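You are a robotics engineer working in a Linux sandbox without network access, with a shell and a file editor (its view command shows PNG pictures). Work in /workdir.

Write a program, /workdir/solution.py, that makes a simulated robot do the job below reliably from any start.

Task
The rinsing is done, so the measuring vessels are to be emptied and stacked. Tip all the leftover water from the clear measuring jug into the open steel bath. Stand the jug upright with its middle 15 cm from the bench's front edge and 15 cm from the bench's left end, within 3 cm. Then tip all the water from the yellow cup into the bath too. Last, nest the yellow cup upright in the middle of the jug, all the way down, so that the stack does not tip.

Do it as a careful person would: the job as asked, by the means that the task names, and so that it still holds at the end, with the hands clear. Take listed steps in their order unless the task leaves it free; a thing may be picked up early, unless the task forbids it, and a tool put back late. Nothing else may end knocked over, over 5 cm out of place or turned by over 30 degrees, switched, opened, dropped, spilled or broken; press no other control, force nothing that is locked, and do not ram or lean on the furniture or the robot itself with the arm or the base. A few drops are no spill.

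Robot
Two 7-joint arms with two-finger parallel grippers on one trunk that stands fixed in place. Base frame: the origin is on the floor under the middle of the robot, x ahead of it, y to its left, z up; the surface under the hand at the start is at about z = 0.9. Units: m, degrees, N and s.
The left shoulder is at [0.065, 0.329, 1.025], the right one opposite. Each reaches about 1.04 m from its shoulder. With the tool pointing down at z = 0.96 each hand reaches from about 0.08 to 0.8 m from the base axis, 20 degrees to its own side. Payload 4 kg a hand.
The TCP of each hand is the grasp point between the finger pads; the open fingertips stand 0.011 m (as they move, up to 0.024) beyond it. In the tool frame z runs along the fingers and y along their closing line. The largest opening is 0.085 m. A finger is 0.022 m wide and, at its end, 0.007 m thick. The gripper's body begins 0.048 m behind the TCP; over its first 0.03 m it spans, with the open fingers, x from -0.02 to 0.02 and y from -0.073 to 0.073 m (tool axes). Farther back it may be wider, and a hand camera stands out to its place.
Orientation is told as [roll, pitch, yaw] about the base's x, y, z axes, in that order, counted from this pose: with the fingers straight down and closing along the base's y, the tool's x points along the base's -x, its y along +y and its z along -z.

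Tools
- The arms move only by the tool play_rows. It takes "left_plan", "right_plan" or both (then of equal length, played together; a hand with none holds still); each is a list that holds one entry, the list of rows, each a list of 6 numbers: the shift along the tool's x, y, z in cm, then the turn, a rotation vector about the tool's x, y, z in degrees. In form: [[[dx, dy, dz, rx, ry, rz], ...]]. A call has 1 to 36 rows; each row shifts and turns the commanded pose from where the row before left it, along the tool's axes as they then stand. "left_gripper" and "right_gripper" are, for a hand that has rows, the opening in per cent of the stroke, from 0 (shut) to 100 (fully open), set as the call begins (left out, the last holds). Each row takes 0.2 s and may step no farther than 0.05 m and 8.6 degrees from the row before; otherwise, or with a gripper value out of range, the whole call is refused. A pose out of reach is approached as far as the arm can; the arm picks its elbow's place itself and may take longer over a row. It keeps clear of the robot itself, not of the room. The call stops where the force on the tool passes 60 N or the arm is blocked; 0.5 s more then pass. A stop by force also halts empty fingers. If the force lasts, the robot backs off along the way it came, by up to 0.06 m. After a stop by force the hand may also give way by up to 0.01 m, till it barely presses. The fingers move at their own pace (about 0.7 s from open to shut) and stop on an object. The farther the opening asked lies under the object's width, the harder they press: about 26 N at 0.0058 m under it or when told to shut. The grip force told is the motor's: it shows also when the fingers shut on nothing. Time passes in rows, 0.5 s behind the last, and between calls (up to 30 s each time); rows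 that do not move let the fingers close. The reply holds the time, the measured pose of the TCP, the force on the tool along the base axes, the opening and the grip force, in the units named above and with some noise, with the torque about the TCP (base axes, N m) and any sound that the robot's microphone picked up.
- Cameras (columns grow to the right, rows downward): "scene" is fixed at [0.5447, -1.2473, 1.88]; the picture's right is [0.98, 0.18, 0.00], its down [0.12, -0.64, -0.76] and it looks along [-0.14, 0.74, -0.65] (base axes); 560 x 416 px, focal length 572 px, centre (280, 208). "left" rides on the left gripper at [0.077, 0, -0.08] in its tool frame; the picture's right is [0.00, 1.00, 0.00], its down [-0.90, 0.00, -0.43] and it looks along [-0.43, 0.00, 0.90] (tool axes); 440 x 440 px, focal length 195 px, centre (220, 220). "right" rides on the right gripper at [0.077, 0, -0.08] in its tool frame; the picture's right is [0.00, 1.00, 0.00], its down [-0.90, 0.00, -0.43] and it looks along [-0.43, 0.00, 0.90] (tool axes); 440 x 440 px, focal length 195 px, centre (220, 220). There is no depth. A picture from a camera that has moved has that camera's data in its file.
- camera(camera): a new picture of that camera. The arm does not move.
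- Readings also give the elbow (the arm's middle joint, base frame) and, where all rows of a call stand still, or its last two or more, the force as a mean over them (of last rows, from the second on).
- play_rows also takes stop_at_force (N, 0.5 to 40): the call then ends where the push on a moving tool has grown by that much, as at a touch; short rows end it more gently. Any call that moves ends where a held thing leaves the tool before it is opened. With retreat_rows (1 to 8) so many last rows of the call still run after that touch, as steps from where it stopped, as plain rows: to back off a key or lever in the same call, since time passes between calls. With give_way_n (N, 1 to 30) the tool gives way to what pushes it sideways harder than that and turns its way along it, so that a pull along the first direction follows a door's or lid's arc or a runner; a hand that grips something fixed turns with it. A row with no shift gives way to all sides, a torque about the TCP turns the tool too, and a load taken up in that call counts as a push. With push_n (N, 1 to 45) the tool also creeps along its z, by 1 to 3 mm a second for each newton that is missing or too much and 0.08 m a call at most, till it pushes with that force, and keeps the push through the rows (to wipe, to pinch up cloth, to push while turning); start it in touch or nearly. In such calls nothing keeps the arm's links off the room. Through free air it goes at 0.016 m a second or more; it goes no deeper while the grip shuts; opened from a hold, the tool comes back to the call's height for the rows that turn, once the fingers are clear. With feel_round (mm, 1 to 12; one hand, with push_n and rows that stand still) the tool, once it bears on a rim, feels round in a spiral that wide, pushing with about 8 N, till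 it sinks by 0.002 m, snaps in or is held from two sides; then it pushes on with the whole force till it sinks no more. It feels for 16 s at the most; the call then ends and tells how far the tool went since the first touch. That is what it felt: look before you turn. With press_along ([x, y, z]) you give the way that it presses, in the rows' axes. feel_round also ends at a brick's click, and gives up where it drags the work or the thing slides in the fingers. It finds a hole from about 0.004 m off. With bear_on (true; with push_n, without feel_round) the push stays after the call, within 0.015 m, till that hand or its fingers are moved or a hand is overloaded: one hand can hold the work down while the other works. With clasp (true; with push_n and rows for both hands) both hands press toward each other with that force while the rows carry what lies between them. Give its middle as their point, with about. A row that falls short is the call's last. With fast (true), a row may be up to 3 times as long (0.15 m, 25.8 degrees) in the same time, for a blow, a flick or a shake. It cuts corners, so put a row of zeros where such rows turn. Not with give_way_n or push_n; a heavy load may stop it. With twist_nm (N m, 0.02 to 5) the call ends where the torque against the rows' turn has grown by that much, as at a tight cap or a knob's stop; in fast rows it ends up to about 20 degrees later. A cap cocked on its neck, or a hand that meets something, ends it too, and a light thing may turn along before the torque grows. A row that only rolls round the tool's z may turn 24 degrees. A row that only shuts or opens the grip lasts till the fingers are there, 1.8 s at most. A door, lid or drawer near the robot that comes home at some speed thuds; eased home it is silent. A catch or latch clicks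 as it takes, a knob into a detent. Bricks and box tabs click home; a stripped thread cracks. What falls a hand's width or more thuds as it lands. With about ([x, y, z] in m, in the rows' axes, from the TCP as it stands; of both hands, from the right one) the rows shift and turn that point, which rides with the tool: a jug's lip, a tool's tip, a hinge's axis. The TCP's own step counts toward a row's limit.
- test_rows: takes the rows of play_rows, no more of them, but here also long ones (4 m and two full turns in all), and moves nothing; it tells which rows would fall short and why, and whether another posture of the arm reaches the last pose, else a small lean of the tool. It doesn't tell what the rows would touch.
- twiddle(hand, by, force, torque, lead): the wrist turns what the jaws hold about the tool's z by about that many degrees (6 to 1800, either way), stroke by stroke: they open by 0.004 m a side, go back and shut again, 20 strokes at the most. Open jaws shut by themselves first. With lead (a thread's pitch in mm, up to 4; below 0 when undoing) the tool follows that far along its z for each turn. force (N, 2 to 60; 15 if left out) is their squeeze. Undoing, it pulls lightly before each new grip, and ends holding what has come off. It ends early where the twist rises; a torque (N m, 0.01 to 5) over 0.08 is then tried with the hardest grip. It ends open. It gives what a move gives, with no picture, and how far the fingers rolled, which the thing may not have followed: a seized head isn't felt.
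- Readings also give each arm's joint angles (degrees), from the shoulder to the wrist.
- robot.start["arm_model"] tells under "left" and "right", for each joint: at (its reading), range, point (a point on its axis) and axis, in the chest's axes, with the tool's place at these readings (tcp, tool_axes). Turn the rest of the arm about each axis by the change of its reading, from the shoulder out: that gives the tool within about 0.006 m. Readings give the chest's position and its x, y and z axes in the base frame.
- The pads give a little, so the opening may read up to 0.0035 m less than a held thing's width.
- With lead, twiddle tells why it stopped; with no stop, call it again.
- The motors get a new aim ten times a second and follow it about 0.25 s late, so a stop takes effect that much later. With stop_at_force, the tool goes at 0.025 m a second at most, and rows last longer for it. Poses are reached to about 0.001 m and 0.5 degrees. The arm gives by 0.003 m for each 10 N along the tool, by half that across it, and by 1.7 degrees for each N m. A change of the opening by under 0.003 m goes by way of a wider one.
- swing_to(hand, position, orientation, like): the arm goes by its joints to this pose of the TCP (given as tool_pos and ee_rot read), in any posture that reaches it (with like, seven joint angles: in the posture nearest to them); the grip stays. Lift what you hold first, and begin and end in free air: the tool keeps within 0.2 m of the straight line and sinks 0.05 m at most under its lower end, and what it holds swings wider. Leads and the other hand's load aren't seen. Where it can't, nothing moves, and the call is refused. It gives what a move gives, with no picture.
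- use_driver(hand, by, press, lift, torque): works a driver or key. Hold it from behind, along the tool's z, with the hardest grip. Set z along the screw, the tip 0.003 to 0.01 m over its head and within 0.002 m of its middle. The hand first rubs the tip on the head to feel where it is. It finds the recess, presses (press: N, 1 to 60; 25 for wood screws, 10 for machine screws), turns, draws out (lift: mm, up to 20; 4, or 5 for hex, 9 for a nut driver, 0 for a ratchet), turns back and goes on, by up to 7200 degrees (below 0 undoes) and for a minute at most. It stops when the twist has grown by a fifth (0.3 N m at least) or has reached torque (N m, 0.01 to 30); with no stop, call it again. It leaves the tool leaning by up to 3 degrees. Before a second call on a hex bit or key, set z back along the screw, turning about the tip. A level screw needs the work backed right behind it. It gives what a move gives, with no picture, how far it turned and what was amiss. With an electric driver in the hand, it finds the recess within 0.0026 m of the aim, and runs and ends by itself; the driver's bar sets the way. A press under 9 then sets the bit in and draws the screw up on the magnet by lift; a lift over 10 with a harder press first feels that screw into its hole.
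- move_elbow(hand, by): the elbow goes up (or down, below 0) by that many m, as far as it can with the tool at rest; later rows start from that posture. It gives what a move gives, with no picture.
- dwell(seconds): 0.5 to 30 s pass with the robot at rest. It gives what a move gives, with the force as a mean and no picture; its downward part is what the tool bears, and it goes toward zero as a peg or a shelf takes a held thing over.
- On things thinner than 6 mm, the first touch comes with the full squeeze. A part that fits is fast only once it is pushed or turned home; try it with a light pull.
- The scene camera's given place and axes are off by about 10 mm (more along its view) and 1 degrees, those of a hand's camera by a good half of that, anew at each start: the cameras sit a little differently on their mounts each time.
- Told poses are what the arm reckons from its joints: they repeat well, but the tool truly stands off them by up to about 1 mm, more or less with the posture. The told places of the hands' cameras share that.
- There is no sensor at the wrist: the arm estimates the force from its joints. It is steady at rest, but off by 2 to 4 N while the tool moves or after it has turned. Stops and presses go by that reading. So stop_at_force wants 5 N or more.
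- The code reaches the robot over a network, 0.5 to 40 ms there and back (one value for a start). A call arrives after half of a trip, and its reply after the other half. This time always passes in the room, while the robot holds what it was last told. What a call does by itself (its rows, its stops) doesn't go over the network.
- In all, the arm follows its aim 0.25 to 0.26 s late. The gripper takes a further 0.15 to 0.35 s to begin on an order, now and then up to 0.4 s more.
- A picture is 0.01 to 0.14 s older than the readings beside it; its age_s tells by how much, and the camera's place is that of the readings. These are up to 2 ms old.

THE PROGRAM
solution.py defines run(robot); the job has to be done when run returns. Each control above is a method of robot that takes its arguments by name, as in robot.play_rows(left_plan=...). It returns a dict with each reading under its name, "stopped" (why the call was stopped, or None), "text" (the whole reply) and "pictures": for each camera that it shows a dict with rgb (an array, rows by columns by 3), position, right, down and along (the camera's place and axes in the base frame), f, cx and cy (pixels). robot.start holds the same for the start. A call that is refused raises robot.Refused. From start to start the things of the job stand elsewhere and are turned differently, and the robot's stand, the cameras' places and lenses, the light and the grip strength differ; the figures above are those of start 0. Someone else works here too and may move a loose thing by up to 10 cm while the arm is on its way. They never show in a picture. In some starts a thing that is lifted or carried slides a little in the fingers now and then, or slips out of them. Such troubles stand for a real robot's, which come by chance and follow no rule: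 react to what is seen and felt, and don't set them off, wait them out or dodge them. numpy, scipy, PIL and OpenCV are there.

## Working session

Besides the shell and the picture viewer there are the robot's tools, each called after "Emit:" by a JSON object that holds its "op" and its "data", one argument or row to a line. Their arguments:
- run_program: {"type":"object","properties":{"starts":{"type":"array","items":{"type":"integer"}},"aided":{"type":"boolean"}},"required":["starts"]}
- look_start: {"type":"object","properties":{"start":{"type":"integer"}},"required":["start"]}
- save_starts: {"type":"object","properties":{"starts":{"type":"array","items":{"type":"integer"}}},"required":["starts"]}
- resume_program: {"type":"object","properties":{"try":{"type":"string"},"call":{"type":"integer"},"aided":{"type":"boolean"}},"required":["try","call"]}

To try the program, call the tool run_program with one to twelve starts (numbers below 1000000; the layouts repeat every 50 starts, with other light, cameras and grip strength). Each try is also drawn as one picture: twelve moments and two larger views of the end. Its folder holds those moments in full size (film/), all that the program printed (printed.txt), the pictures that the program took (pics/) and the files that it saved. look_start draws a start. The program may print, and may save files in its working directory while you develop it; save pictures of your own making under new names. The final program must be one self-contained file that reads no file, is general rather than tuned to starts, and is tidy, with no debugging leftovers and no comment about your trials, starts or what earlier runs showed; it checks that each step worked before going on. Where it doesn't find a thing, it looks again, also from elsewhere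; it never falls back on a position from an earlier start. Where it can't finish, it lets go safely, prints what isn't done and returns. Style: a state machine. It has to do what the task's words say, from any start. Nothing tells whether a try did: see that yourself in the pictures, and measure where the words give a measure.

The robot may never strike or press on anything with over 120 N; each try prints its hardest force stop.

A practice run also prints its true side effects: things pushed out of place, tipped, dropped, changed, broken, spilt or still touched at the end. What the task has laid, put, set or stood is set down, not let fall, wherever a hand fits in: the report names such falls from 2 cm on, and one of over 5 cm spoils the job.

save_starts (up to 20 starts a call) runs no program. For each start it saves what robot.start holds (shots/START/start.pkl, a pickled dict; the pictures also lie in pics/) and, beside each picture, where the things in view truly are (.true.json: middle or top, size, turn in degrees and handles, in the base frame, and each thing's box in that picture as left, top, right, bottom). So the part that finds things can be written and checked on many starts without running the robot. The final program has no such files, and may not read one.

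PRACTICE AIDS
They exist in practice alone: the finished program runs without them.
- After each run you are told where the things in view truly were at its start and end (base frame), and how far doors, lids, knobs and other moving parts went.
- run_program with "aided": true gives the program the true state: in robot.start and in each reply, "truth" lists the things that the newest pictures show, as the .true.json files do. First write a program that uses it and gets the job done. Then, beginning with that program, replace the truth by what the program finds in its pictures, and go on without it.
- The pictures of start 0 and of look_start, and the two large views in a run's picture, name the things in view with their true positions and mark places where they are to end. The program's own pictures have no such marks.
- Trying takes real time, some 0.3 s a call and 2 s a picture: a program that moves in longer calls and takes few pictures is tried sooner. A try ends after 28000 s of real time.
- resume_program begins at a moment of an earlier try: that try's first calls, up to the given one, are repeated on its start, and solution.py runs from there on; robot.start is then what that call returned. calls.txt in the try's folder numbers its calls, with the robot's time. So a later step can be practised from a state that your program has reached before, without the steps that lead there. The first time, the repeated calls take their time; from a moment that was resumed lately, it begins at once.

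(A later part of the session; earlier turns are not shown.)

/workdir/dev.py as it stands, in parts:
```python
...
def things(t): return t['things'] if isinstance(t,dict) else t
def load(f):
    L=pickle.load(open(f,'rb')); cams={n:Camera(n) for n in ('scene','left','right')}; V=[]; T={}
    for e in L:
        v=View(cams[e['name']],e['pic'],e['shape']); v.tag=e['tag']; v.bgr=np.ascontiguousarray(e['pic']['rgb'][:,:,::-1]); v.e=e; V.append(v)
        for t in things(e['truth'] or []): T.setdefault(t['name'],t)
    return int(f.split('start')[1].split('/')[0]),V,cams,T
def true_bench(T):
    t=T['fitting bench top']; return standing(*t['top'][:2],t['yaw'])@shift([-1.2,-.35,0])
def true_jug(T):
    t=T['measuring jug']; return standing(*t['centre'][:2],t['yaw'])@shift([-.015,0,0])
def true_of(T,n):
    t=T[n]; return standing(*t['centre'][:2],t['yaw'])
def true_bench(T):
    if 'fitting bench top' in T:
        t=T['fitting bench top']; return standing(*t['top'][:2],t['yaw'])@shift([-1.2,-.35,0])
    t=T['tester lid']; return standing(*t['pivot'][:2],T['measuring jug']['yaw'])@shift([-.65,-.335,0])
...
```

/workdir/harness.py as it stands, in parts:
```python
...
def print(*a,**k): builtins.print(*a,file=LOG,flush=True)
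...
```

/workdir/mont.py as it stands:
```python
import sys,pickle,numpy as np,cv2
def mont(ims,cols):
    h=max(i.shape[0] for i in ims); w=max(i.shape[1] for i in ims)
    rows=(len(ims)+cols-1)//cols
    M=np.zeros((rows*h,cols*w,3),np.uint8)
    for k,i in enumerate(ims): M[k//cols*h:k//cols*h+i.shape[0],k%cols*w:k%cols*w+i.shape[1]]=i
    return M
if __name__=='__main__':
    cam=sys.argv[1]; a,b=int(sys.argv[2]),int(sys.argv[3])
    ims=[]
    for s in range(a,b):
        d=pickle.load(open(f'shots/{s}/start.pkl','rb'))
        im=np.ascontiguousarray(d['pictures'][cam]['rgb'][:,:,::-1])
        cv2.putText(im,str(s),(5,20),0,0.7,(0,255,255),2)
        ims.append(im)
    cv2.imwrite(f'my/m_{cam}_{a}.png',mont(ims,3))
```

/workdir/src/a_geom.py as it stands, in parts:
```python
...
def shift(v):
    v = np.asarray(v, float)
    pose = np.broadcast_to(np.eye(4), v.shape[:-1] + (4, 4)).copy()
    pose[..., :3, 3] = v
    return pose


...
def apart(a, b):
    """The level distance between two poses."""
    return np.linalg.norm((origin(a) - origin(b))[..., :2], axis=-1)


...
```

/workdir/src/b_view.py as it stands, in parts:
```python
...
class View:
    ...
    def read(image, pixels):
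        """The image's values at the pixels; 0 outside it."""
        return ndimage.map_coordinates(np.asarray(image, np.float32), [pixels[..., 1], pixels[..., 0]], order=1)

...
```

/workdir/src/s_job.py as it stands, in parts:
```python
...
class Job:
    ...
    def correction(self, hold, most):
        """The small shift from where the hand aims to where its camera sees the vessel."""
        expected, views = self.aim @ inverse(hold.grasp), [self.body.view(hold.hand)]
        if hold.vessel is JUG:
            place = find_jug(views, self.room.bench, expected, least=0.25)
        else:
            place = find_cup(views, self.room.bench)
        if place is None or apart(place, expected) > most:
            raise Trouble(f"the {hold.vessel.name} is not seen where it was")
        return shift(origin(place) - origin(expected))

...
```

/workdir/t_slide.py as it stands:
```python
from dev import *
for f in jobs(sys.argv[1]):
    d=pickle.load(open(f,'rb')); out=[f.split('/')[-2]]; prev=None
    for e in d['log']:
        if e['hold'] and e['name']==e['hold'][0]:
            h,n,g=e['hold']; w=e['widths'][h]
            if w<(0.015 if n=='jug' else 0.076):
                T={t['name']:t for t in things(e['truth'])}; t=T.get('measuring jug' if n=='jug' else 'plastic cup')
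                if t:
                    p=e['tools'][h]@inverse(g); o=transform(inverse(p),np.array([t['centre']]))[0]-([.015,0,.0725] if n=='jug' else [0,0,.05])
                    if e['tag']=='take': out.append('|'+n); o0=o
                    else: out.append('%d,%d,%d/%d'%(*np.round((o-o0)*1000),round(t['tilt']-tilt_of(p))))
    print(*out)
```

Emit:
{"op": "run_program", "data": {
  "starts": [12,13,14,15,16,17,18,19,20,21,22,24],
  "aided": true
}}

```text
start 12: the program ran to its end; ended at 239 s after 101 calls; force stops 0; side effects: none; picture: runs/011_start12/film.png
truly, at the start (base frame, m): measuring jug middle [0.516, 0.033, 0.972], turned -45.0 degrees; ultrasonic bath middle [0.772, 0.166, 0.99], turned 38.0 degrees; plastic cup middle [0.688, -0.175, 0.95], turned 172.0 degrees; sealant tin middle [0.685, 0.531, 0.925], turned -45.0 degrees; green test button middle [0.872, -0.21, 0.959], slid to -0.0 (shut 0.0, open 0.004); tester lid middle [0.819, -0.079, 0.995], turned to -0.0 degrees (shut 0.0, open 100.0)
truly, at the end (base frame, m): measuring jug middle [0.457, 0.16, 0.972], turned -34.0 degrees; ultrasonic bath middle [0.772, 0.166, 0.99], turned 38.0 degrees; fitting bench top top [1.329, -0.438, 0.9], turned -45.0 degrees; plastic cup middle [0.446, 0.168, 0.954], turned 68.0 degrees
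truly, parts that move: green test button slides from 0 (shut) to 4 (open) mm: -0 at the start, -0 to -0 on the way, -0 at the end; tester lid turns from 0 (shut) to 100 (open) degrees: -0 at the start, -0 to -0 on the way, -0 at the end; ultrasonic bath timer knob turns from 0 (shut) to 270 (open) degrees: 0 at the start, 0 to 0 on the way, 0 at the end; tester power switch turns from 0 (shut) to 90 (open) degrees: 0 at the start, 0 to 0 on the way, 0 at the end; left fitting bench drawer slides from 0 (shut) to 465 (open) mm: 0 at the start, 0 to 0 on the way, 0 at the end

start 13: the program ran to its end; ended at 240 s after 101 calls; force stops 0; side effects: none; picture: runs/011_start13/film.png
truly, at the start (base frame, m): measuring jug middle [0.486, 0.137, 0.972], turned -45.0 degrees; ultrasonic bath middle [0.822, 0.173, 0.99], turned 33.0 degrees; plastic cup middle [0.581, -0.082, 0.95], turned 4.0 degrees; sealant tin middle [0.683, 0.462, 0.925], turned -45.0 degrees; sealant tin middle [0.754, 0.392, 0.925], turned -45.0 degrees
truly, at the end (base frame, m): measuring jug middle [0.449, 0.078, 0.972], turned -84.0 degrees; ultrasonic bath middle [0.822, 0.173, 0.99], turned 33.0 degrees; fitting bench top top [1.329, -0.509, 0.9], turned -45.0 degrees; plastic cup middle [0.447, 0.093, 0.954], turned -161.0 degrees
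truly, parts that move: ultrasonic bath timer knob turns from 0 (shut) to 270 (open) degrees: 0 at the start, 0 to 0 on the way, 0 at the end; tester lid turns from 0 (shut) to 100 (open) degrees: -0 at the start, -0 to -0 on the way, -0 at the end; green test button slides from 0 (shut) to 4 (open) mm: -0 at the start, -0 to -0 on the way, -0 at the end; left fitting bench drawer slides from 0 (shut) to 465 (open) mm: 0 at the start, 0 to 0 on the way, 0 at the end; tester power switch turns from 0 (shut) to 90 (open) degrees: 0 at the start, 0 to 0 on the way, 0 at the end

start 14: the program ran to its end; ended at 249 s after 104 calls; force stops 0; side effects: none; picture: runs/011_start14/film.png
truly, at the start (base frame, m): measuring jug middle [0.503, 0.092, 0.972], turned -45.0 degrees; ultrasonic bath middle [0.78, 0.179, 0.99], turned -55.0 degrees; plastic cup middle [0.67, 0.009, 0.95], turned -98.0 degrees; sealant tin middle [0.719, 0.497, 0.925], turned -45.0 degrees; tester lid middle [0.855, -0.114, 0.995], turned to -0.0 degrees (shut 0.0, open 100.0)
truly, at the end (base frame, m): measuring jug middle [0.464, 0.136, 0.972], turned -14.0 degrees; ultrasonic bath middle [0.78, 0.179, 0.99], turned -55.0 degrees; fitting bench top top [1.365, -0.474, 0.9], turned -45.0 degrees; plastic cup middle [0.453, 0.138, 0.954], turned 105.0 degrees
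truly, parts that move: tester lid turns from 0 (shut) to 100 (open) degrees: -0 at the start, -0 to -0 on the way, -0 at the end; ultrasonic bath timer knob turns from 0 (shut) to 270 (open) degrees: 0 at the start, 0 to 0 on the way, 0 at the end; ultrasonic bath power button slides from 0 (shut) to 2 (open) mm: -0 at the start, -0 to -0 on the way, -0 at the end; green test button slides from 0 (shut) to 4 (open) mm: -0 at the start, -0 to -0 on the way, -0 at the end; tester power switch turns from 0 (shut) to 90 (open) degrees: 0 at the start, 0 to 0 on the way, 0 at the end; left fitting bench drawer slides from 0 (shut) to 465 (open) mm: 0 at the start, 0 to 0 on the way, 0 at the end

start 15: the program ran to its end; ended at 243 s after 101 calls; force stops 0; side effects: none; picture: runs/011_start15/film.png
truly, at the start (base frame, m): measuring jug middle [0.425, 0.011, 0.972], turned -45.0 degrees; ultrasonic bath middle [0.903, 0.213, 0.99], turned -136.0 degrees; plastic cup middle [0.619, -0.186, 0.95], turned -52.0 degrees; sealant tin middle [0.704, 0.441, 0.925], turned -45.0 degrees
truly, at the end (base frame, m): measuring jug middle [0.484, 0.05, 0.972], turned -58.0 degrees; ultrasonic bath middle [0.903, 0.213, 0.99], turned -136.0 degrees; fitting bench top top [1.365, -0.544, 0.9], turned -45.0 degrees; plastic cup middle [0.475, 0.063, 0.954], turned -168.0 degrees
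truly, parts that move: ultrasonic bath timer knob turns from 0 (shut) to 270 (open) degrees: 0 at the start, 0 to 0 on the way, 0 at the end; tester lid turns from 0 (shut) to 100 (open) degrees: -0 at the start, -0 to -0 on the way, -0 at the end; green test button slides from 0 (shut) to 4 (open) mm: -0 at the start, -0 to -0 on the way, -0 at the end; left fitting bench drawer slides from 0 (shut) to 465 (open) mm: 0 at the start, 0 to 0 on the way, 0 at the end; ultrasonic bath power button slides from 0 (shut) to 2 (open) mm: -0 at the start, -0 to -0 on the way, -0 at the end; tester power switch turns from 0 (shut) to 90 (open) degrees: 0 at the start, 0 to 0 on the way, 0 at the end

start 16: the program ran to its end; ended at 236 s after 101 calls; force stops 0; side effects: none; picture: runs/011_start16/film.png
truly, at the start (base frame, m): measuring jug middle [0.744, 0.132, 0.972], turned -45.0 degrees; ultrasonic bath middle [0.635, 0.307, 0.99], turned -132.0 degrees; plastic cup middle [0.658, -0.167, 0.95], turned 81.0 degrees; ultrasonic bath power button middle [0.504, 0.298, 0.926], slid to -0.0 (shut 0.0, open 0.002); ultrasonic bath timer knob middle [0.541, 0.347, 0.932], turned to 0.0 degrees (shut 0.0, open 270.0)
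truly, at the end (base frame, m): measuring jug middle [0.49, 0.115, 0.972], turned -66.0 degrees; ultrasonic bath middle [0.635, 0.307, 0.99], turned -132.0 degrees; fitting bench top top [1.365, -0.474, 0.9], turned -45.0 degrees; plastic cup middle [0.492, 0.131, 0.954], turned 121.0 degrees; ultrasonic bath timer knob middle [0.541, 0.347, 0.932], turned to 0.0 degrees (shut 0.0, open 270.0)
truly, parts that move: ultrasonic bath power button slides from 0 (shut) to 2 (open) mm: -0 at the start, -0 to -0 on the way, -0 at the end; ultrasonic bath timer knob turns from 0 (shut) to 270 (open) degrees: 0 at the start, 0 to 0 on the way, 0 at the end; tester lid turns from 0 (shut) to 100 (open) degrees: -0 at the start, -0 to -0 on the way, -0 at the end; green test button slides from 0 (shut) to 4 (open) mm: -0 at the start, -0 to -0 on the way, -0 at the end; tester power switch turns from 0 (shut) to 90 (open) degrees: 0 at the start, 0 to 0 on the way, 0 at the end; left fitting bench drawer slides from 0 (shut) to 465 (open) mm: 0 at the start, 0 to 0 on the way, 0 at the end; gauge needle turns from 0 (shut) to 270 (open) degrees: 0 at the start, 0 to 0 on the way, 0 at the end

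start 17: the program ran to its end; ended at 267 s after 117 calls; force stops 0; side effects: none; picture: runs/011_start17/film.png
truly, at the start (base frame, m): measuring jug middle [0.422, 0.06, 0.972], turned -45.0 degrees; ultrasonic bath middle [0.661, 0.163, 0.99], turned 130.0 degrees; plastic cup middle [0.808, -0.351, 0.95], turned -13.0 degrees; sealant tin middle [0.689, 0.406, 0.925], turned -45.0 degrees; tester lid middle [0.819, -0.15, 0.995], turned to -0.0 degrees (shut 0.0, open 100.0); ultrasonic bath timer knob middle [0.712, 0.251, 0.932], turned to 0.0 degrees (shut 0.0, open 270.0); green test button middle [0.872, -0.281, 0.959], slid to -0.0 (shut 0.0, open 0.004); sealant tin middle [0.759, 0.335, 0.925], turned -45.0 degrees
truly, at the end (base frame, m): measuring jug middle [0.459, 0.098, 0.972], turned 5.0 degrees; ultrasonic bath middle [0.661, 0.163, 0.99], turned 130.0 degrees; fitting bench top top [1.329, -0.509, 0.9], turned -45.0 degrees; plastic cup middle [0.446, 0.1, 0.954], turned 69.0 degrees
truly, parts that move: tester lid turns from 0 (shut) to 100 (open) degrees: -0 at the start, -0 to -0 on the way, -0 at the end; ultrasonic bath timer knob turns from 0 (shut) to 270 (open) degrees: 0 at the start, 0 to 0 on the way, 0 at the end; green test button slides from 0 (shut) to 4 (open) mm: -0 at the start, -0 to -0 on the way, -0 at the end; tester power switch turns from 0 (shut) to 90 (open) degrees: 0 at the start, 0 to 0 on the way, 0 at the end; left fitting bench drawer slides from 0 (shut) to 465 (open) mm: 0 at the start, 0 to 0 on the way, 0 at the end; gauge needle turns from 0 (shut) to 270 (open) degrees: 0 at the start, 0 to 0 on the way, 0 at the end

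start 18: the program ran to its end; ended at 263 s after 112 calls; force stops 0; side effects: none; picture: runs/011_start18/film.png
truly, at the start (base frame, m): measuring jug middle [0.552, 0.14, 0.972], turned -45.0 degrees; ultrasonic bath middle [0.88, 0.176, 0.99], turned -97.0 degrees; plastic cup middle [0.638, -0.151, 0.95], turned 67.0 degrees; sealant tin middle [0.666, 0.479, 0.925], turned -45.0 degrees; sealant tin middle [0.737, 0.409, 0.925], turned -45.0 degrees
truly, at the end (base frame, m): measuring jug middle [0.457, 0.076, 0.972], turned -58.0 degrees; ultrasonic bath middle [0.88, 0.176, 0.99], turned -97.0 degrees; fitting bench top top [1.329, -0.509, 0.9], turned -45.0 degrees; plastic cup middle [0.45, 0.089, 0.954], turned -62.0 degrees; sealant tin middle [0.666, 0.479, 0.925], turned -45.0 degrees
truly, parts that move: ultrasonic bath timer knob turns from 0 (shut) to 270 (open) degrees: 0 at the start, 0 to 0 on the way, 0 at the end; tester lid turns from 0 (shut) to 100 (open) degrees: -0 at the start, -0 to -0 on the way, -0 at the end; green test button slides from 0 (shut) to 4 (open) mm: -0 at the start, -0 to -0 on the way, -0 at the end; tester power switch turns from 0 (shut) to 90 (open) degrees: 0 at the start, 0 to 0 on the way, 0 at the end; left fitting bench drawer slides from 0 (shut) to 465 (open) mm: 0 at the start, 0 to 0 on the way, 0 at the end; ultrasonic bath power button slides from 0 (shut) to 2 (open) mm: -0 at the start, -0 to -0 on the way, -0 at the end

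start 19: the program ran to its end; ended at 232 s after 101 calls; force stops 0; side effects: none; picture: runs/011_start19/film.png
truly, at the start (base frame, m): measuring jug middle [0.527, 0.131, 0.972], turned -45.0 degrees; ultrasonic bath middle [0.773, 0.153, 0.99], turned -49.0 degrees; plastic cup middle [0.583, -0.187, 0.95], turned -55.0 degrees; sealant tin middle [0.74, 0.457, 0.925], turned -45.0 degrees
truly, at the end (base frame, m): measuring jug middle [0.453, 0.079, 0.972], turned -81.0 degrees; ultrasonic bath middle [0.773, 0.153, 0.99], turned -49.0 degrees; fitting bench top top [1.329, -0.509, 0.9], turned -45.0 degrees; plastic cup middle [0.448, 0.096, 0.954], turned 168.0 degrees
truly, parts that move: ultrasonic bath timer knob turns from 0 (shut) to 270 (open) degrees: 0 at the start, 0 to 0 on the way, 0 at the end; ultrasonic bath power button slides from 0 (shut) to 2 (open) mm: -0 at the start, -0 to -0 on the way, -0 at the end; tester lid turns from 0 (shut) to 100 (open) degrees: -0 at the start, -0 to -0 on the way, -0 at the end; green test button slides from 0 (shut) to 4 (open) mm: -0 at the start, -0 to -0 on the way, -0 at the end; tester power switch turns from 0 (shut) to 90 (open) degrees: 0 at the start, 0 to 0 on the way, 0 at the end; left fitting bench drawer slides from 0 (shut) to 465 (open) mm: 0 at the start, 0 to 0 on the way, 0 at the end

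start 20: the program ran to its end; ended at 246 s after 102 calls; force stops 0; side effects: none; picture: runs/011_start20/film.png
truly, at the start (base frame, m): measuring jug middle [0.651, -0.063, 0.972], turned -45.0 degrees; ultrasonic bath middle [0.669, 0.32, 0.99], turned 146.0 degrees; plastic cup middle [0.78, 0.006, 0.95], turned -103.0 degrees; sealant tin middle [0.699, 0.517, 0.925], turned -45.0 degrees; tester lid middle [0.855, -0.114, 0.995], turned to -0.0 degrees (shut 0.0, open 100.0)
truly, at the end (base frame, m): measuring jug middle [0.492, 0.128, 0.972], turned -14.0 degrees; ultrasonic bath middle [0.669, 0.32, 0.99], turned 146.0 degrees; fitting bench top top [1.365, -0.474, 0.9], turned -45.0 degrees; plastic cup middle [0.479, 0.132, 0.954], turned -27.0 degrees
truly, parts that move: tester lid turns from 0 (shut) to 100 (open) degrees: -0 at the start, -0 to -0 on the way, -0 at the end; green test button slides from 0 (shut) to 4 (open) mm: -0 at the start, -0 to -0 on the way, -0 at the end; tester power switch turns from 0 (shut) to 90 (open) degrees: 0 at the start, 0 to 0 on the way, 0 at the end; left fitting bench drawer slides from 0 (shut) to 465 (open) mm: 0 at the start, 0 to 0 on the way, 0 at the end

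start 21: the program ran to its end; ended at 251 s after 111 calls; force stops 0; side effects: none; picture: runs/011_start21/film.png
truly, at the start (base frame, m): measuring jug middle [0.524, 0.066, 0.972], turned -45.0 degrees; ultrasonic bath middle [0.859, 0.208, 0.99], turned -128.0 degrees; plastic cup middle [0.554, -0.156, 0.95], turned 53.0 degrees; sealant tin middle [0.699, 0.486, 0.925], turned -45.0 degrees; ultrasonic bath power button middle [0.73, 0.189, 0.926], slid to -0.0 (shut 0.0, open 0.002); ultrasonic bath timer knob middle [0.763, 0.241, 0.932], turned to 0.0 degrees (shut 0.0, open 270.0)
truly, at the end (base frame, m): measuring jug middle [0.417, 0.117, 0.972], turned -47.0 degrees; ultrasonic bath middle [0.859, 0.208, 0.99], turned -128.0 degrees; fitting bench top top [1.294, -0.474, 0.9], turned -45.0 degrees; plastic cup middle [0.406, 0.128, 0.954], turned -78.0 degrees
truly, parts that move: ultrasonic bath power button slides from 0 (shut) to 2 (open) mm: -0 at the start, -0 to -0 on the way, -0 at the end; ultrasonic bath timer knob turns from 0 (shut) to 270 (open) degrees: 0 at the start, 0 to 0 on the way, 0 at the end; tester lid turns from 0 (shut) to 100 (open) degrees: -0 at the start, -0 to -0 on the way, -0 at the end; green test button slides from 0 (shut) to 4 (open) mm: -0 at the start, -0 to -0 on the way, -0 at the end; tester power switch turns from 0 (shut) to 90 (open) degrees: 0 at the start, 0 to 0 on the way, 0 at the end; left fitting bench drawer slides from 0 (shut) to 465 (open) mm: 0 at the start, 0 to 0 on the way, 0 at the end

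start 22: the program ran to its end; ended at 232 s after 101 calls; force stops 0; side effects: none; picture: runs/011_start22/film.png
truly, at the start (base frame, m): measuring jug middle [0.449, 0.13, 0.972], turned -45.0 degrees; ultrasonic bath middle [0.597, 0.299, 0.99], turned 138.0 degrees; plastic cup middle [0.738, -0.264, 0.95], turned -15.0 degrees; tester lid middle [0.784, -0.114, 0.995], turned to -0.0 degrees (shut 0.0, open 100.0); green test button middle [0.837, -0.245, 0.959], slid to -0.0 (shut 0.0, open 0.004); sealant tin middle [0.762, 0.383, 0.925], turned -45.0 degrees; tester power switch middle [0.901, -0.23, 0.974], turned to 0.0 degrees (shut 0.0, open 90.0)
truly, at the end (base frame, m): measuring jug middle [0.418, 0.121, 0.972], turned -67.0 degrees; ultrasonic bath middle [0.597, 0.299, 0.99], turned 138.0 degrees; fitting bench top top [1.294, -0.474, 0.9], turned -45.0 degrees; plastic cup middle [0.414, 0.139, 0.954], turned 12.0 degrees
truly, parts that move: tester lid turns from 0 (shut) to 100 (open) degrees: -0 at the start, -0 to -0 on the way, -0 at the end; green test button slides from 0 (shut) to 4 (open) mm: -0 at the start, -0 to -0 on the way, -0 at the end; tester power switch turns from 0 (shut) to 90 (open) degrees: 0 at the start, 0 to 0 on the way, 0 at the end; left fitting bench drawer slides from 0 (shut) to 465 (open) mm: 0 at the start, 0 to 0 on the way, 0 at the end; gauge needle turns from 0 (shut) to 270 (open) degrees: 0 at the start, 0 to 0 on the way, 0 at the end

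start 24: the program ran to its end; ended at 238 s after 101 calls; force stops 0; side effects: none; picture: runs/011_start24/film.png
truly, at the start (base frame, m): measuring jug middle [0.558, -0.011, 0.972], turned -45.0 degrees; ultrasonic bath middle [0.918, 0.192, 0.99], turned -83.0 degrees; plastic cup middle [0.699, -0.25, 0.95], turned -177.0 degrees; sealant tin middle [0.697, 0.52, 0.925], turned -45.0 degrees
truly, at the end (base frame, m): measuring jug middle [0.501, 0.117, 0.972], turned -22.0 degrees; ultrasonic bath middle [0.918, 0.192, 0.99], turned -83.0 degrees; fitting bench top top [1.365, -0.474, 0.9], turned -45.0 degrees; plastic cup middle [0.486, 0.124, 0.954], turned 105.0 degrees
truly, parts that move: ultrasonic bath timer knob turns from 0 (shut) to 270 (open) degrees: 0 at the start, 0 to 0 on the way, 0 at the end; tester lid turns from 0 (shut) to 100 (open) degrees: -0 at the start, -0 to -0 on the way, -0 at the end; green test button slides from 0 (shut) to 4 (open) mm: -0 at the start, -0 to -0 on the way, -0 at the end; ultrasonic bath power button slides from 0 (shut) to 2 (open) mm: -0 at the start, -0 to -0 on the way, -0 at the end; tester power switch turns from 0 (shut) to 90 (open) degrees: 0 at the start, 0 to 0 on the way, 0 at the end; left fitting bench drawer slides from 0 (shut) to 465 (open) mm: 0 at the start, 0 to 0 on the way, 0 at the end
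```

```bash
cd /workdir && cat > brief.py <<'EOF'
from dev import *
import re
for f in sorted(glob.glob(f'/workdir/runs/{sys.argv[1]}/dev.txt'),key=lambda f:(f[:18],int(f.split('start')[1].split('/')[0]))):
    L=open(f).read().split('\n'); out=[f.split('start')[1].split('/')[0]]; last=''
    for i,l in enumerate(L):
        if l.startswith('   hold'): p=l.split(); out.append('|%s%s%s'%(p[1][0],p[2][0].upper(),p[4][1:])); last=p[2]
        elif l.startswith('Done'): out.append('OK')
        elif re.match(r'[A-Za-z]',l): out.append('[!'+l[:130].replace('is not seen where it was','moved')+']')
        elif 'TOUCH' in l:
            prev=[x for x in L[:i] if 'TRUE' in x and last in x]; out.append('t'+(prev[-1].split('tilt')[1].strip() if prev else ''))
        elif '{' in l: out.append('[?'+l[l.index('{'):][:130].strip()+']')
    T={}
    for e in pickle.load(open(f.replace('dev.txt','job.pkl'),'rb'))['log']: T.update({t['name']:t for t in things(e['truth'] or [])})
    if T:
        g=true_bench(T)@shift([.15,.15,0]); out.append('axis%.0f mid%.0f cup%.0f z%.3f'%(1000*apart(true_jug(T),g),1000*apart(true_of(T,'measuring jug'),g),1000*apart(true_jug(T),true_of(T,'plastic cup')),T['plastic cup']['centre'][2]))
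    print(*out)
EOF
python brief.py '011*'; python t_slide.py '011*' | cut -c10-
```

```text
12 |lJ40 t1 |lC52 t0 |lC0 t0 OK axis5 mid12 cup1 z0.954
13 |lJ40 t1 |lC52 t1 |lC0 t0 OK axis2 mid15 cup0 z0.954
14 |lJ40 t1 |lC52 t0 |lC0 t0 [!CHECK_STACK: the cup does not stand in the middle of the jug] [!CHOOSE: no hand can get at the jug and take it where it has to go] [!Not done: standing the jug in its place, nesting the cup in the jug.] axis34 mid19 cup4 z0.954
15 |lJ40 t1 |lC65 t0 |lC0 t0 OK axis8 mid8 cup1 z0.954
16 |lJ40 t2 |rC65 t0 |lC0 t0 OK axis3 mid15 cup8 z0.954
17 |lJ40 t7 |rJ40 t2 |rC52 |lC0 t0 OK axis5 mid15 cup4 z0.954
18 |lJ40 t3 |lC52 t0 [!TAKE: the left hand did not arrive (stopped in row 11 (left hand): the force on the tool changed by as much as was asked; the comm] |lC52 t3 |lC0 t0 OK axis5 mid20 cup1 z0.954
19 |lJ40 t2 |lC52 t3 |lC0 t1 OK axis6 mid15 cup3 z0.954
20 |lJ40 t1 |lC40 t0 |lC0 t0 OK axis6 mid11 cup2 z0.954
21 |lJ40 t1 |lC52 t8 |lC0 [!TAKE: the cup moved] |lC0 t1 OK axis3 mid12 cup1 z0.954
22 |lJ40 t0 |rC52 t0 |lC0 t0 OK axis8 mid10 cup5 z0.954
24 |lJ40 t5 |lC65 t1 |lC0 t0 OK axis7 mid22 cup2 z0.954Traceback (most recent call last):
  File "/workdir/t_slide.py", line 12, in <module>
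    else: out.append('%d,%d,%d/%d'%(*np.round((o-o0)*1000),round(t['tilt']-tilt_of(p))))
                                                 ^^
NameError: name 'o0' is not defined. Did you mean: 'o'?
```

```bash
cd /workdir && grep -v " cam " runs/011_start14/dev.txt | tail -32 | cut -c1-140; echo; grep -v " cam " runs/011_start18/dev.txt | grep -B8 -A12 "^TAKE"| cut -c1-140; echo;  grep -v " cam " runs/011_start17/dev.txt | sed -n '/hold right cup/,/== inspect/p' | cut -c1-140;  echo;  grep -v " cam " runs/011_start21/dev.txt | sed -n '/hold left cup a180/,/== inspect/p' | tail -18 | cut -c1-140
```

```text
== take
   77 swing l t212 [0.5967, 0.3379, 1.1797] F [1.5, 0.3, 0.5] w 0.0853  
   78 play_ l t213 [0.5965, 0.3379, 1.1798] F [1.6, 0.5, 0.7] w 0.0853  
   79 play_ l t215 [0.5964, 0.3383, 1.0253] F [0.5, 1.5, -0.3] w 0.0853  
   81 play_ l t217 [0.5997, 0.337, 1.0047] F [0.2, -0.5, 0.1] w 0.0853  
   83 play_ l t219 [0.5996, 0.337, 1.0052] F [0.2, -0.3, 2.9] w 0.0728  
   84 play_ l t220 [0.5987, 0.3363, 1.0331] F [0.5, -1.7, -0.9] w 0.0728  
      TRUE plastic cup [0.598, 0.337, 0.978] 133.0 tilt 1 
== nest
   86 play_ l t224 [0.4779, 0.1274, 1.1686] F [-0.2, -2.2, -0.3] w 0.0728  
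      TRUE plastic cup [0.478, 0.128, 1.113] 110.0 tilt 0 
   89 play_ l t231 [0.4767, 0.128, 1.0375] F [1.2, 1.2, -0.1] w 0.0728  
      TRUE plastic cup [0.476, 0.129, 0.982] 109.0 tilt 0 
   90 play_ l t235 [0.4771, 0.1281, 1.0194] F [0.2, -1.2, 0.3] w 0.0728 stopped in row 16 (left hand): TOUCH 
      TRUE plastic cup [0.477, 0.129, 0.964] 109.0 tilt 0 
   91 play_ l t236 [0.4766, 0.1282, 1.0203] F [0.8, -1.1, -0.6] w 0.0728  
   92 play_ l t238 [0.4767, 0.1283, 1.0212] F [0.7, -1.2, -0.6] w 0.08  
      TRUE plastic cup [0.476, 0.129, 0.954] 108.0 tilt 0 
   93 play_ l t240 [0.4764, 0.1285, 1.1799] F [0.9, 0.5, -0.4] w 0.0808  
      TRUE measuring jug [0.464, 0.136, 0.972] -14.0 tilt 0 
      TRUE plastic cup [0.453, 0.138, 0.954] 105.0 tilt 0 
   95 swing l t245 [0.4023, 0.4914, 1.2813] F [-0.7, -1.6, 1.1] w 0.0808  
== check_stack
CHECK_STACK: the cup does not stand in the middle of the jug
== recover
   99 play_ l t247 [0.4024, 0.4912, 1.2812] F [-0.5, -1.5, 1.3] w 0.0848  
   100 play_ l t248 [0.4024, 0.4912, 1.2812] F [-0.7, -1.6, 1.2] w 0.0848  
   101 swing l t248 [0.4024, 0.4912, 1.2812] F [-0.6, -1.7, 0.9] w 0.0848  
== inspect
== choose
CHOOSE: no hand can get at the jug and take it where it has to go
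Not done: standing the jug in its place, nesting the cup in the jug.

== inspect
== choose
   hold left cup a180 s52 at [ 0.6372 -0.1518] goal [0.4462 0.0917] 1.3s
== take
   50 swing l t138 [0.5605, -0.0844, 1.1798] F [1.1, -1.6, 0.6] w 0.0403  
   51 play_ l t140 [0.5605, -0.0845, 1.1799] F [0.6, -1.4, 0.8] w 0.0851  
   52 play_ l t143 [0.6387, -0.1475, 1.0251] F [1.6, -2.4, 0.1] w 0.0851  
   54 play_ l t146 [0.6368, -0.1459, 0.9859] F [-0.7, 1.1, 0.7] w 0.0851 stopped in row 11 (left hand): TOUCH 
TAKE: the left hand did not arrive (stopped in row 11 (left hand): the force on the tool changed by as much as was asked; the commanded pose
== recover
   55 play_ l t147 [0.6363, -0.1461, 0.9868] F [-0.4, 0.2, 1.4] w 0.0851  
   56 play_ l t150 [0.5139, -0.0437, 1.1788] F [-0.6, 0.3, 0.0] w 0.0851  
   57 swing l t154 [0.3983, 0.4902, 1.2816] F [0.2, 1.8, 0.1] w 0.0851  
== inspect
== choose
   hold left cup a180 s52 at [ 0.6372 -0.1518] goal [0.4462 0.0917] 1.2s
== take
   61 swing l t166 [0.5952, -0.1207, 1.1804] F [-2.3, 4.3, -0.6] w 0.0851  
   62 play_ l t167 [0.5953, -0.1204, 1.1804] F [-2.3, 4.5, -0.7] w 0.0851  
   63 play_ l t169 [0.6328, -0.1523, 1.0248] F [-1.2, 3.9, -0.6] w 0.0851  
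   65 play_ l t172 [0.6333, -0.1521, 0.9772] F [-0.8, 0.1, -0.2] w 0.0851  

   hold right cup a180 s52 at [ 0.8085 -0.3504] goal [0.4479 0.0916] 1.0s
== take
   66 swing r t172 [0.7557, -0.3514, 1.1798] F [-1.9, 0.2, -2.1] w 0.0399  
   67 play_ r t174 [0.7556, -0.3515, 1.1803] F [-2.0, 0.4, -2.0] w 0.0853  
   68 play_ r t176 [0.8064, -0.3529, 1.0253] F [-1.6, 1.3, -0.4] w 0.0853  
   70 play_ r t179 [0.8042, -0.3548, 0.9764] F [0.0, -0.9, 1.4] w 0.0853  
   72 play_ r t180 [0.804, -0.3549, 0.9769] F [0.7, -1.7, 0.8] w 0.0712  
   73 play_ r t182 [0.8044, -0.3532, 1.0063] F [1.5, -1.2, -1.8] w 0.0712  
      TRUE plastic cup [0.808, -0.349, 0.979] -12.0 tilt 0 
== pour
   75 play_ r t189 [0.682, 0.1118, 1.1849] F [-1.0, -2.8, -1.4] w 0.0703  
      TRUE plastic cup [0.694, 0.105, 1.161] -8.0 tilt 32 
   79 play_ r t197 [0.6764, 0.1308, 1.1626] F [1.5, -0.9, 2.8] w 0.0703  
      TRUE plastic cup [0.695, 0.111, 1.158] 25.0 tilt 85 
   80 play_ r t201 [0.6683, 0.1452, 1.1811] F [0.2, -0.6, 5.4] w 0.0693  
      TRUE plastic cup [0.687, 0.13, 1.187] 45.0 tilt 110 
   81 dwell r t204 [0.6683, 0.1452, 1.1812] F [0.5, -0.5, 5.4] w 0.0693  
   82 play_ r t210 [0.685, 0.1135, 1.184] F [0.1, -1.2, 0.7] w 0.0693  
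      TRUE plastic cup [0.698, 0.108, 1.162] -5.0 tilt 32 
== set_down
   84 play_ r t216 [0.5442, -0.0168, 1.0055] F [2.9, -1.4, 1.3] w 0.0672  
      TRUE plastic cup [0.539, -0.009, 0.992] 71.0 tilt 6 
   85 play_ r t222 [0.5442, -0.0166, 0.9655] F [-0.7, 1.3, 0.1] w 0.0672  
      TRUE plastic cup [0.539, -0.009, 0.953] 71.0 tilt 6 
   87 play_ r t224 [0.5442, -0.0166, 0.9655] F [-0.7, 1.5, -1.2] w 0.0848  
      TRUE plastic cup [0.541, -0.013, 0.95] 71.0 tilt 0 
   88 play_ r t226 [0.5443, -0.0169, 1.1808] F [-2.1, 2.9, -1.8] w 0.0848  
   89 swing r t229 [0.4387, -0.4398, 1.2466] F [-0.6, 2.1, -2.2] w 0.0848  
== inspect

      TRUE plastic cup [0.854, 0.277, 1.148] 15.0 tilt 31 
   63 play_ l t166 [0.8532, 0.2406, 1.1619] F [-0.1, 1.6, -5.3] w 0.0717  
      TRUE plastic cup [0.854, 0.279, 1.156] 9.0 tilt 84 
   64 play_ l t169 [0.8534, 0.2242, 1.1803] F [0.4, 2.3, -5.7] w 0.0717  
      TRUE plastic cup [0.854, 0.262, 1.191] 3.0 tilt 108 
   65 dwell l t172 [0.8535, 0.2247, 1.1805] F [-0.9, 2.6, -5.3] w 0.0717  
   66 play_ l t178 [0.8542, 0.2613, 1.1843] F [-0.5, 1.7, -2.0] w 0.0717  
      TRUE plastic cup [0.855, 0.279, 1.15] 14.0 tilt 31 
== set_down
   68 play_ l t185 [0.5785, 0.097, 1.0081] F [0.0, 1.7, 3.0] w 0.0717  
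      TRUE plastic cup [0.575, 0.097, 0.97] -90.0 tilt 8 
   69 play_ l t188 [0.5785, 0.0967, 0.9918] F [0.4, -2.8, 0.5] w 0.0717 stopped in row 14 (left hand): TOUCH 
      TRUE plastic cup [0.575, 0.097, 0.953] -90.0 tilt 8 
   71 play_ l t190 [0.5785, 0.0967, 0.9918] F [1.2, -2.2, -0.2] w 0.0853  
      TRUE plastic cup [0.575, 0.103, 0.95] -90.0 tilt 0 
   72 play_ l t193 [0.5776, 0.0976, 1.1801] F [0.5, -0.8, -0.9] w 0.0853  
   73 swing l t196 [0.3935, 0.4572, 1.2793] F [0.5, 0.0, -0.9] w 0.0853  
== inspect
```

```bash
cd /workdir && cp solution.py my/sol_011.py && cat > x1.py <<'EOF'
def run(robot):
    p=None
    def tr(r):
        t=r.get('truth') or []; T={t['name']:t for t in (t['things'] if isinstance(t,dict) else t)}
        print(r['left_tool_pos'],r['left_force'],r['left_width'],*[(T[n]['centre'],T[n]['yaw'],T[n]['tilt']) for n in('measuring jug','plastic cup') if n in T])
    robot.camera(camera='scene'); robot.camera(camera='left'); robot.camera(camera='right')
    for k in range(9):
        tr(robot.play_rows(left_plan=[[[0,0,-.2 if k else 0,0,0,0]]*2]))
        if k in(3,6): robot.camera(camera='right'); robot.camera(camera='left')
EOF
cp x1.py solution.py
```

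```text
(no output)
```

Emit:
{"op": "resume_program", "data": {
  "try": "runs/011_start14",
  "call": 92,
  "aided": true
}}

```text
start 14: the program ran to its end; ended at 249 s after 16 calls; force stops 0; side effects: none; picture: runs/012_start14/film.png
truly, at the start (base frame, m): measuring jug middle [0.503, 0.092, 0.972], turned -45.0 degrees; ultrasonic bath middle [0.78, 0.179, 0.99], turned -55.0 degrees; plastic cup middle [0.67, 0.009, 0.95], turned -98.0 degrees; sealant tin middle [0.719, 0.497, 0.925], turned -45.0 degrees; tester lid middle [0.855, -0.114, 0.995], turned to -0.0 degrees (shut 0.0, open 100.0)
truly, at the end (base frame, m): measuring jug middle [0.486, 0.128, 0.972], turned -14.0 degrees; ultrasonic bath middle [0.78, 0.179, 0.99], turned -55.0 degrees; plastic cup middle [0.47, 0.131, 0.954], turned 108.0 degrees; ultrasonic bath timer knob middle [0.72, 0.096, 0.932], turned to 0.0 degrees (shut 0.0, open 270.0); left fitting bench drawer middle [0.748, -0.046, 0.777], slid to 0.0 (shut 0.0, open 0.465)
truly, parts that move: tester lid turns from 0 (shut) to 100 (open) degrees: -0 at the start, -0 to -0 on the way, -0 at the end; ultrasonic bath timer knob turns from 0 (shut) to 270 (open) degrees: 0 at the start, 0 to 0 on the way, 0 at the end; ultrasonic bath power button slides from 0 (shut) to 2 (open) mm: -0 at the start, -0 to -0 on the way, -0 at the end; green test button slides from 0 (shut) to 4 (open) mm: -0 at the start, -0 to -0 on the way, -0 at the end; left fitting bench drawer slides from 0 (shut) to 465 (open) mm: 0 at the start, 0 to 0 on the way, 0 at the end; tester power switch turns from 0 (shut) to 90 (open) degrees: 0 at the start, 0 to 0 on the way, 0 at the end
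[0.4767, 0.1283, 1.0205] [1.4, -1.4, -0.6] 0.08 ([0.492, 0.126, 0.972], -14.0, 0) ([0.476, 0.129, 0.954], 108.0, 0)
[0.4767, 0.1285, 1.0239] [1.2, -0.1, -0.3] 0.0832 ([0.491, 0.126, 0.973], -14.0, 0) ([0.475, 0.129, 0.954], 108.0, 0)
[0.4768, 0.1284, 1.0289] [0.2, 0.3, 0.0] 0.08 ([0.49, 0.126, 0.972], -14.0, 0) ([0.475, 0.13, 0.954], 108.0, 0)
[0.4769, 0.1286, 1.032] [0.1, -0.1, -1.1] 0.08 ([0.486, 0.128, 0.972], -14.0, 0) ([0.469, 0.132, 0.954], 108.0, 0)
[0.4773, 0.1285, 1.0361] [0.4, -0.5, -0.4] 0.0836 ([0.487, 0.128, 0.972], -14.0, 0) ([0.47, 0.132, 0.954], 108.0, 0)
[0.476, 0.1284, 1.0406] [1.0, -0.4, -0.6] 0.082 ([0.486, 0.128, 0.972], -14.0, 0) ([0.47, 0.131, 0.954], 108.0, 0)
[0.4763, 0.1286, 1.0448] [-0.3, -0.6, -0.8] 0.0808 ([0.486, 0.128, 0.972], -14.0, 0) ([0.47, 0.131, 0.954], 108.0, 0)
[0.4762, 0.1284, 1.0484] [-0.5, -1.2, -1.6] 0.0808 ([0.486, 0.128, 0.972], -14.0, 0) ([0.47, 0.131, 0.954], 108.0, 0)
[0.4764, 0.1277, 1.0528] [-0.2, -0.4, -1.8] 0.0808 ([0.486, 0.128, 0.972], -14.0, 0) ([0.47, 0.131, 0.954], 108.0, 0)
```

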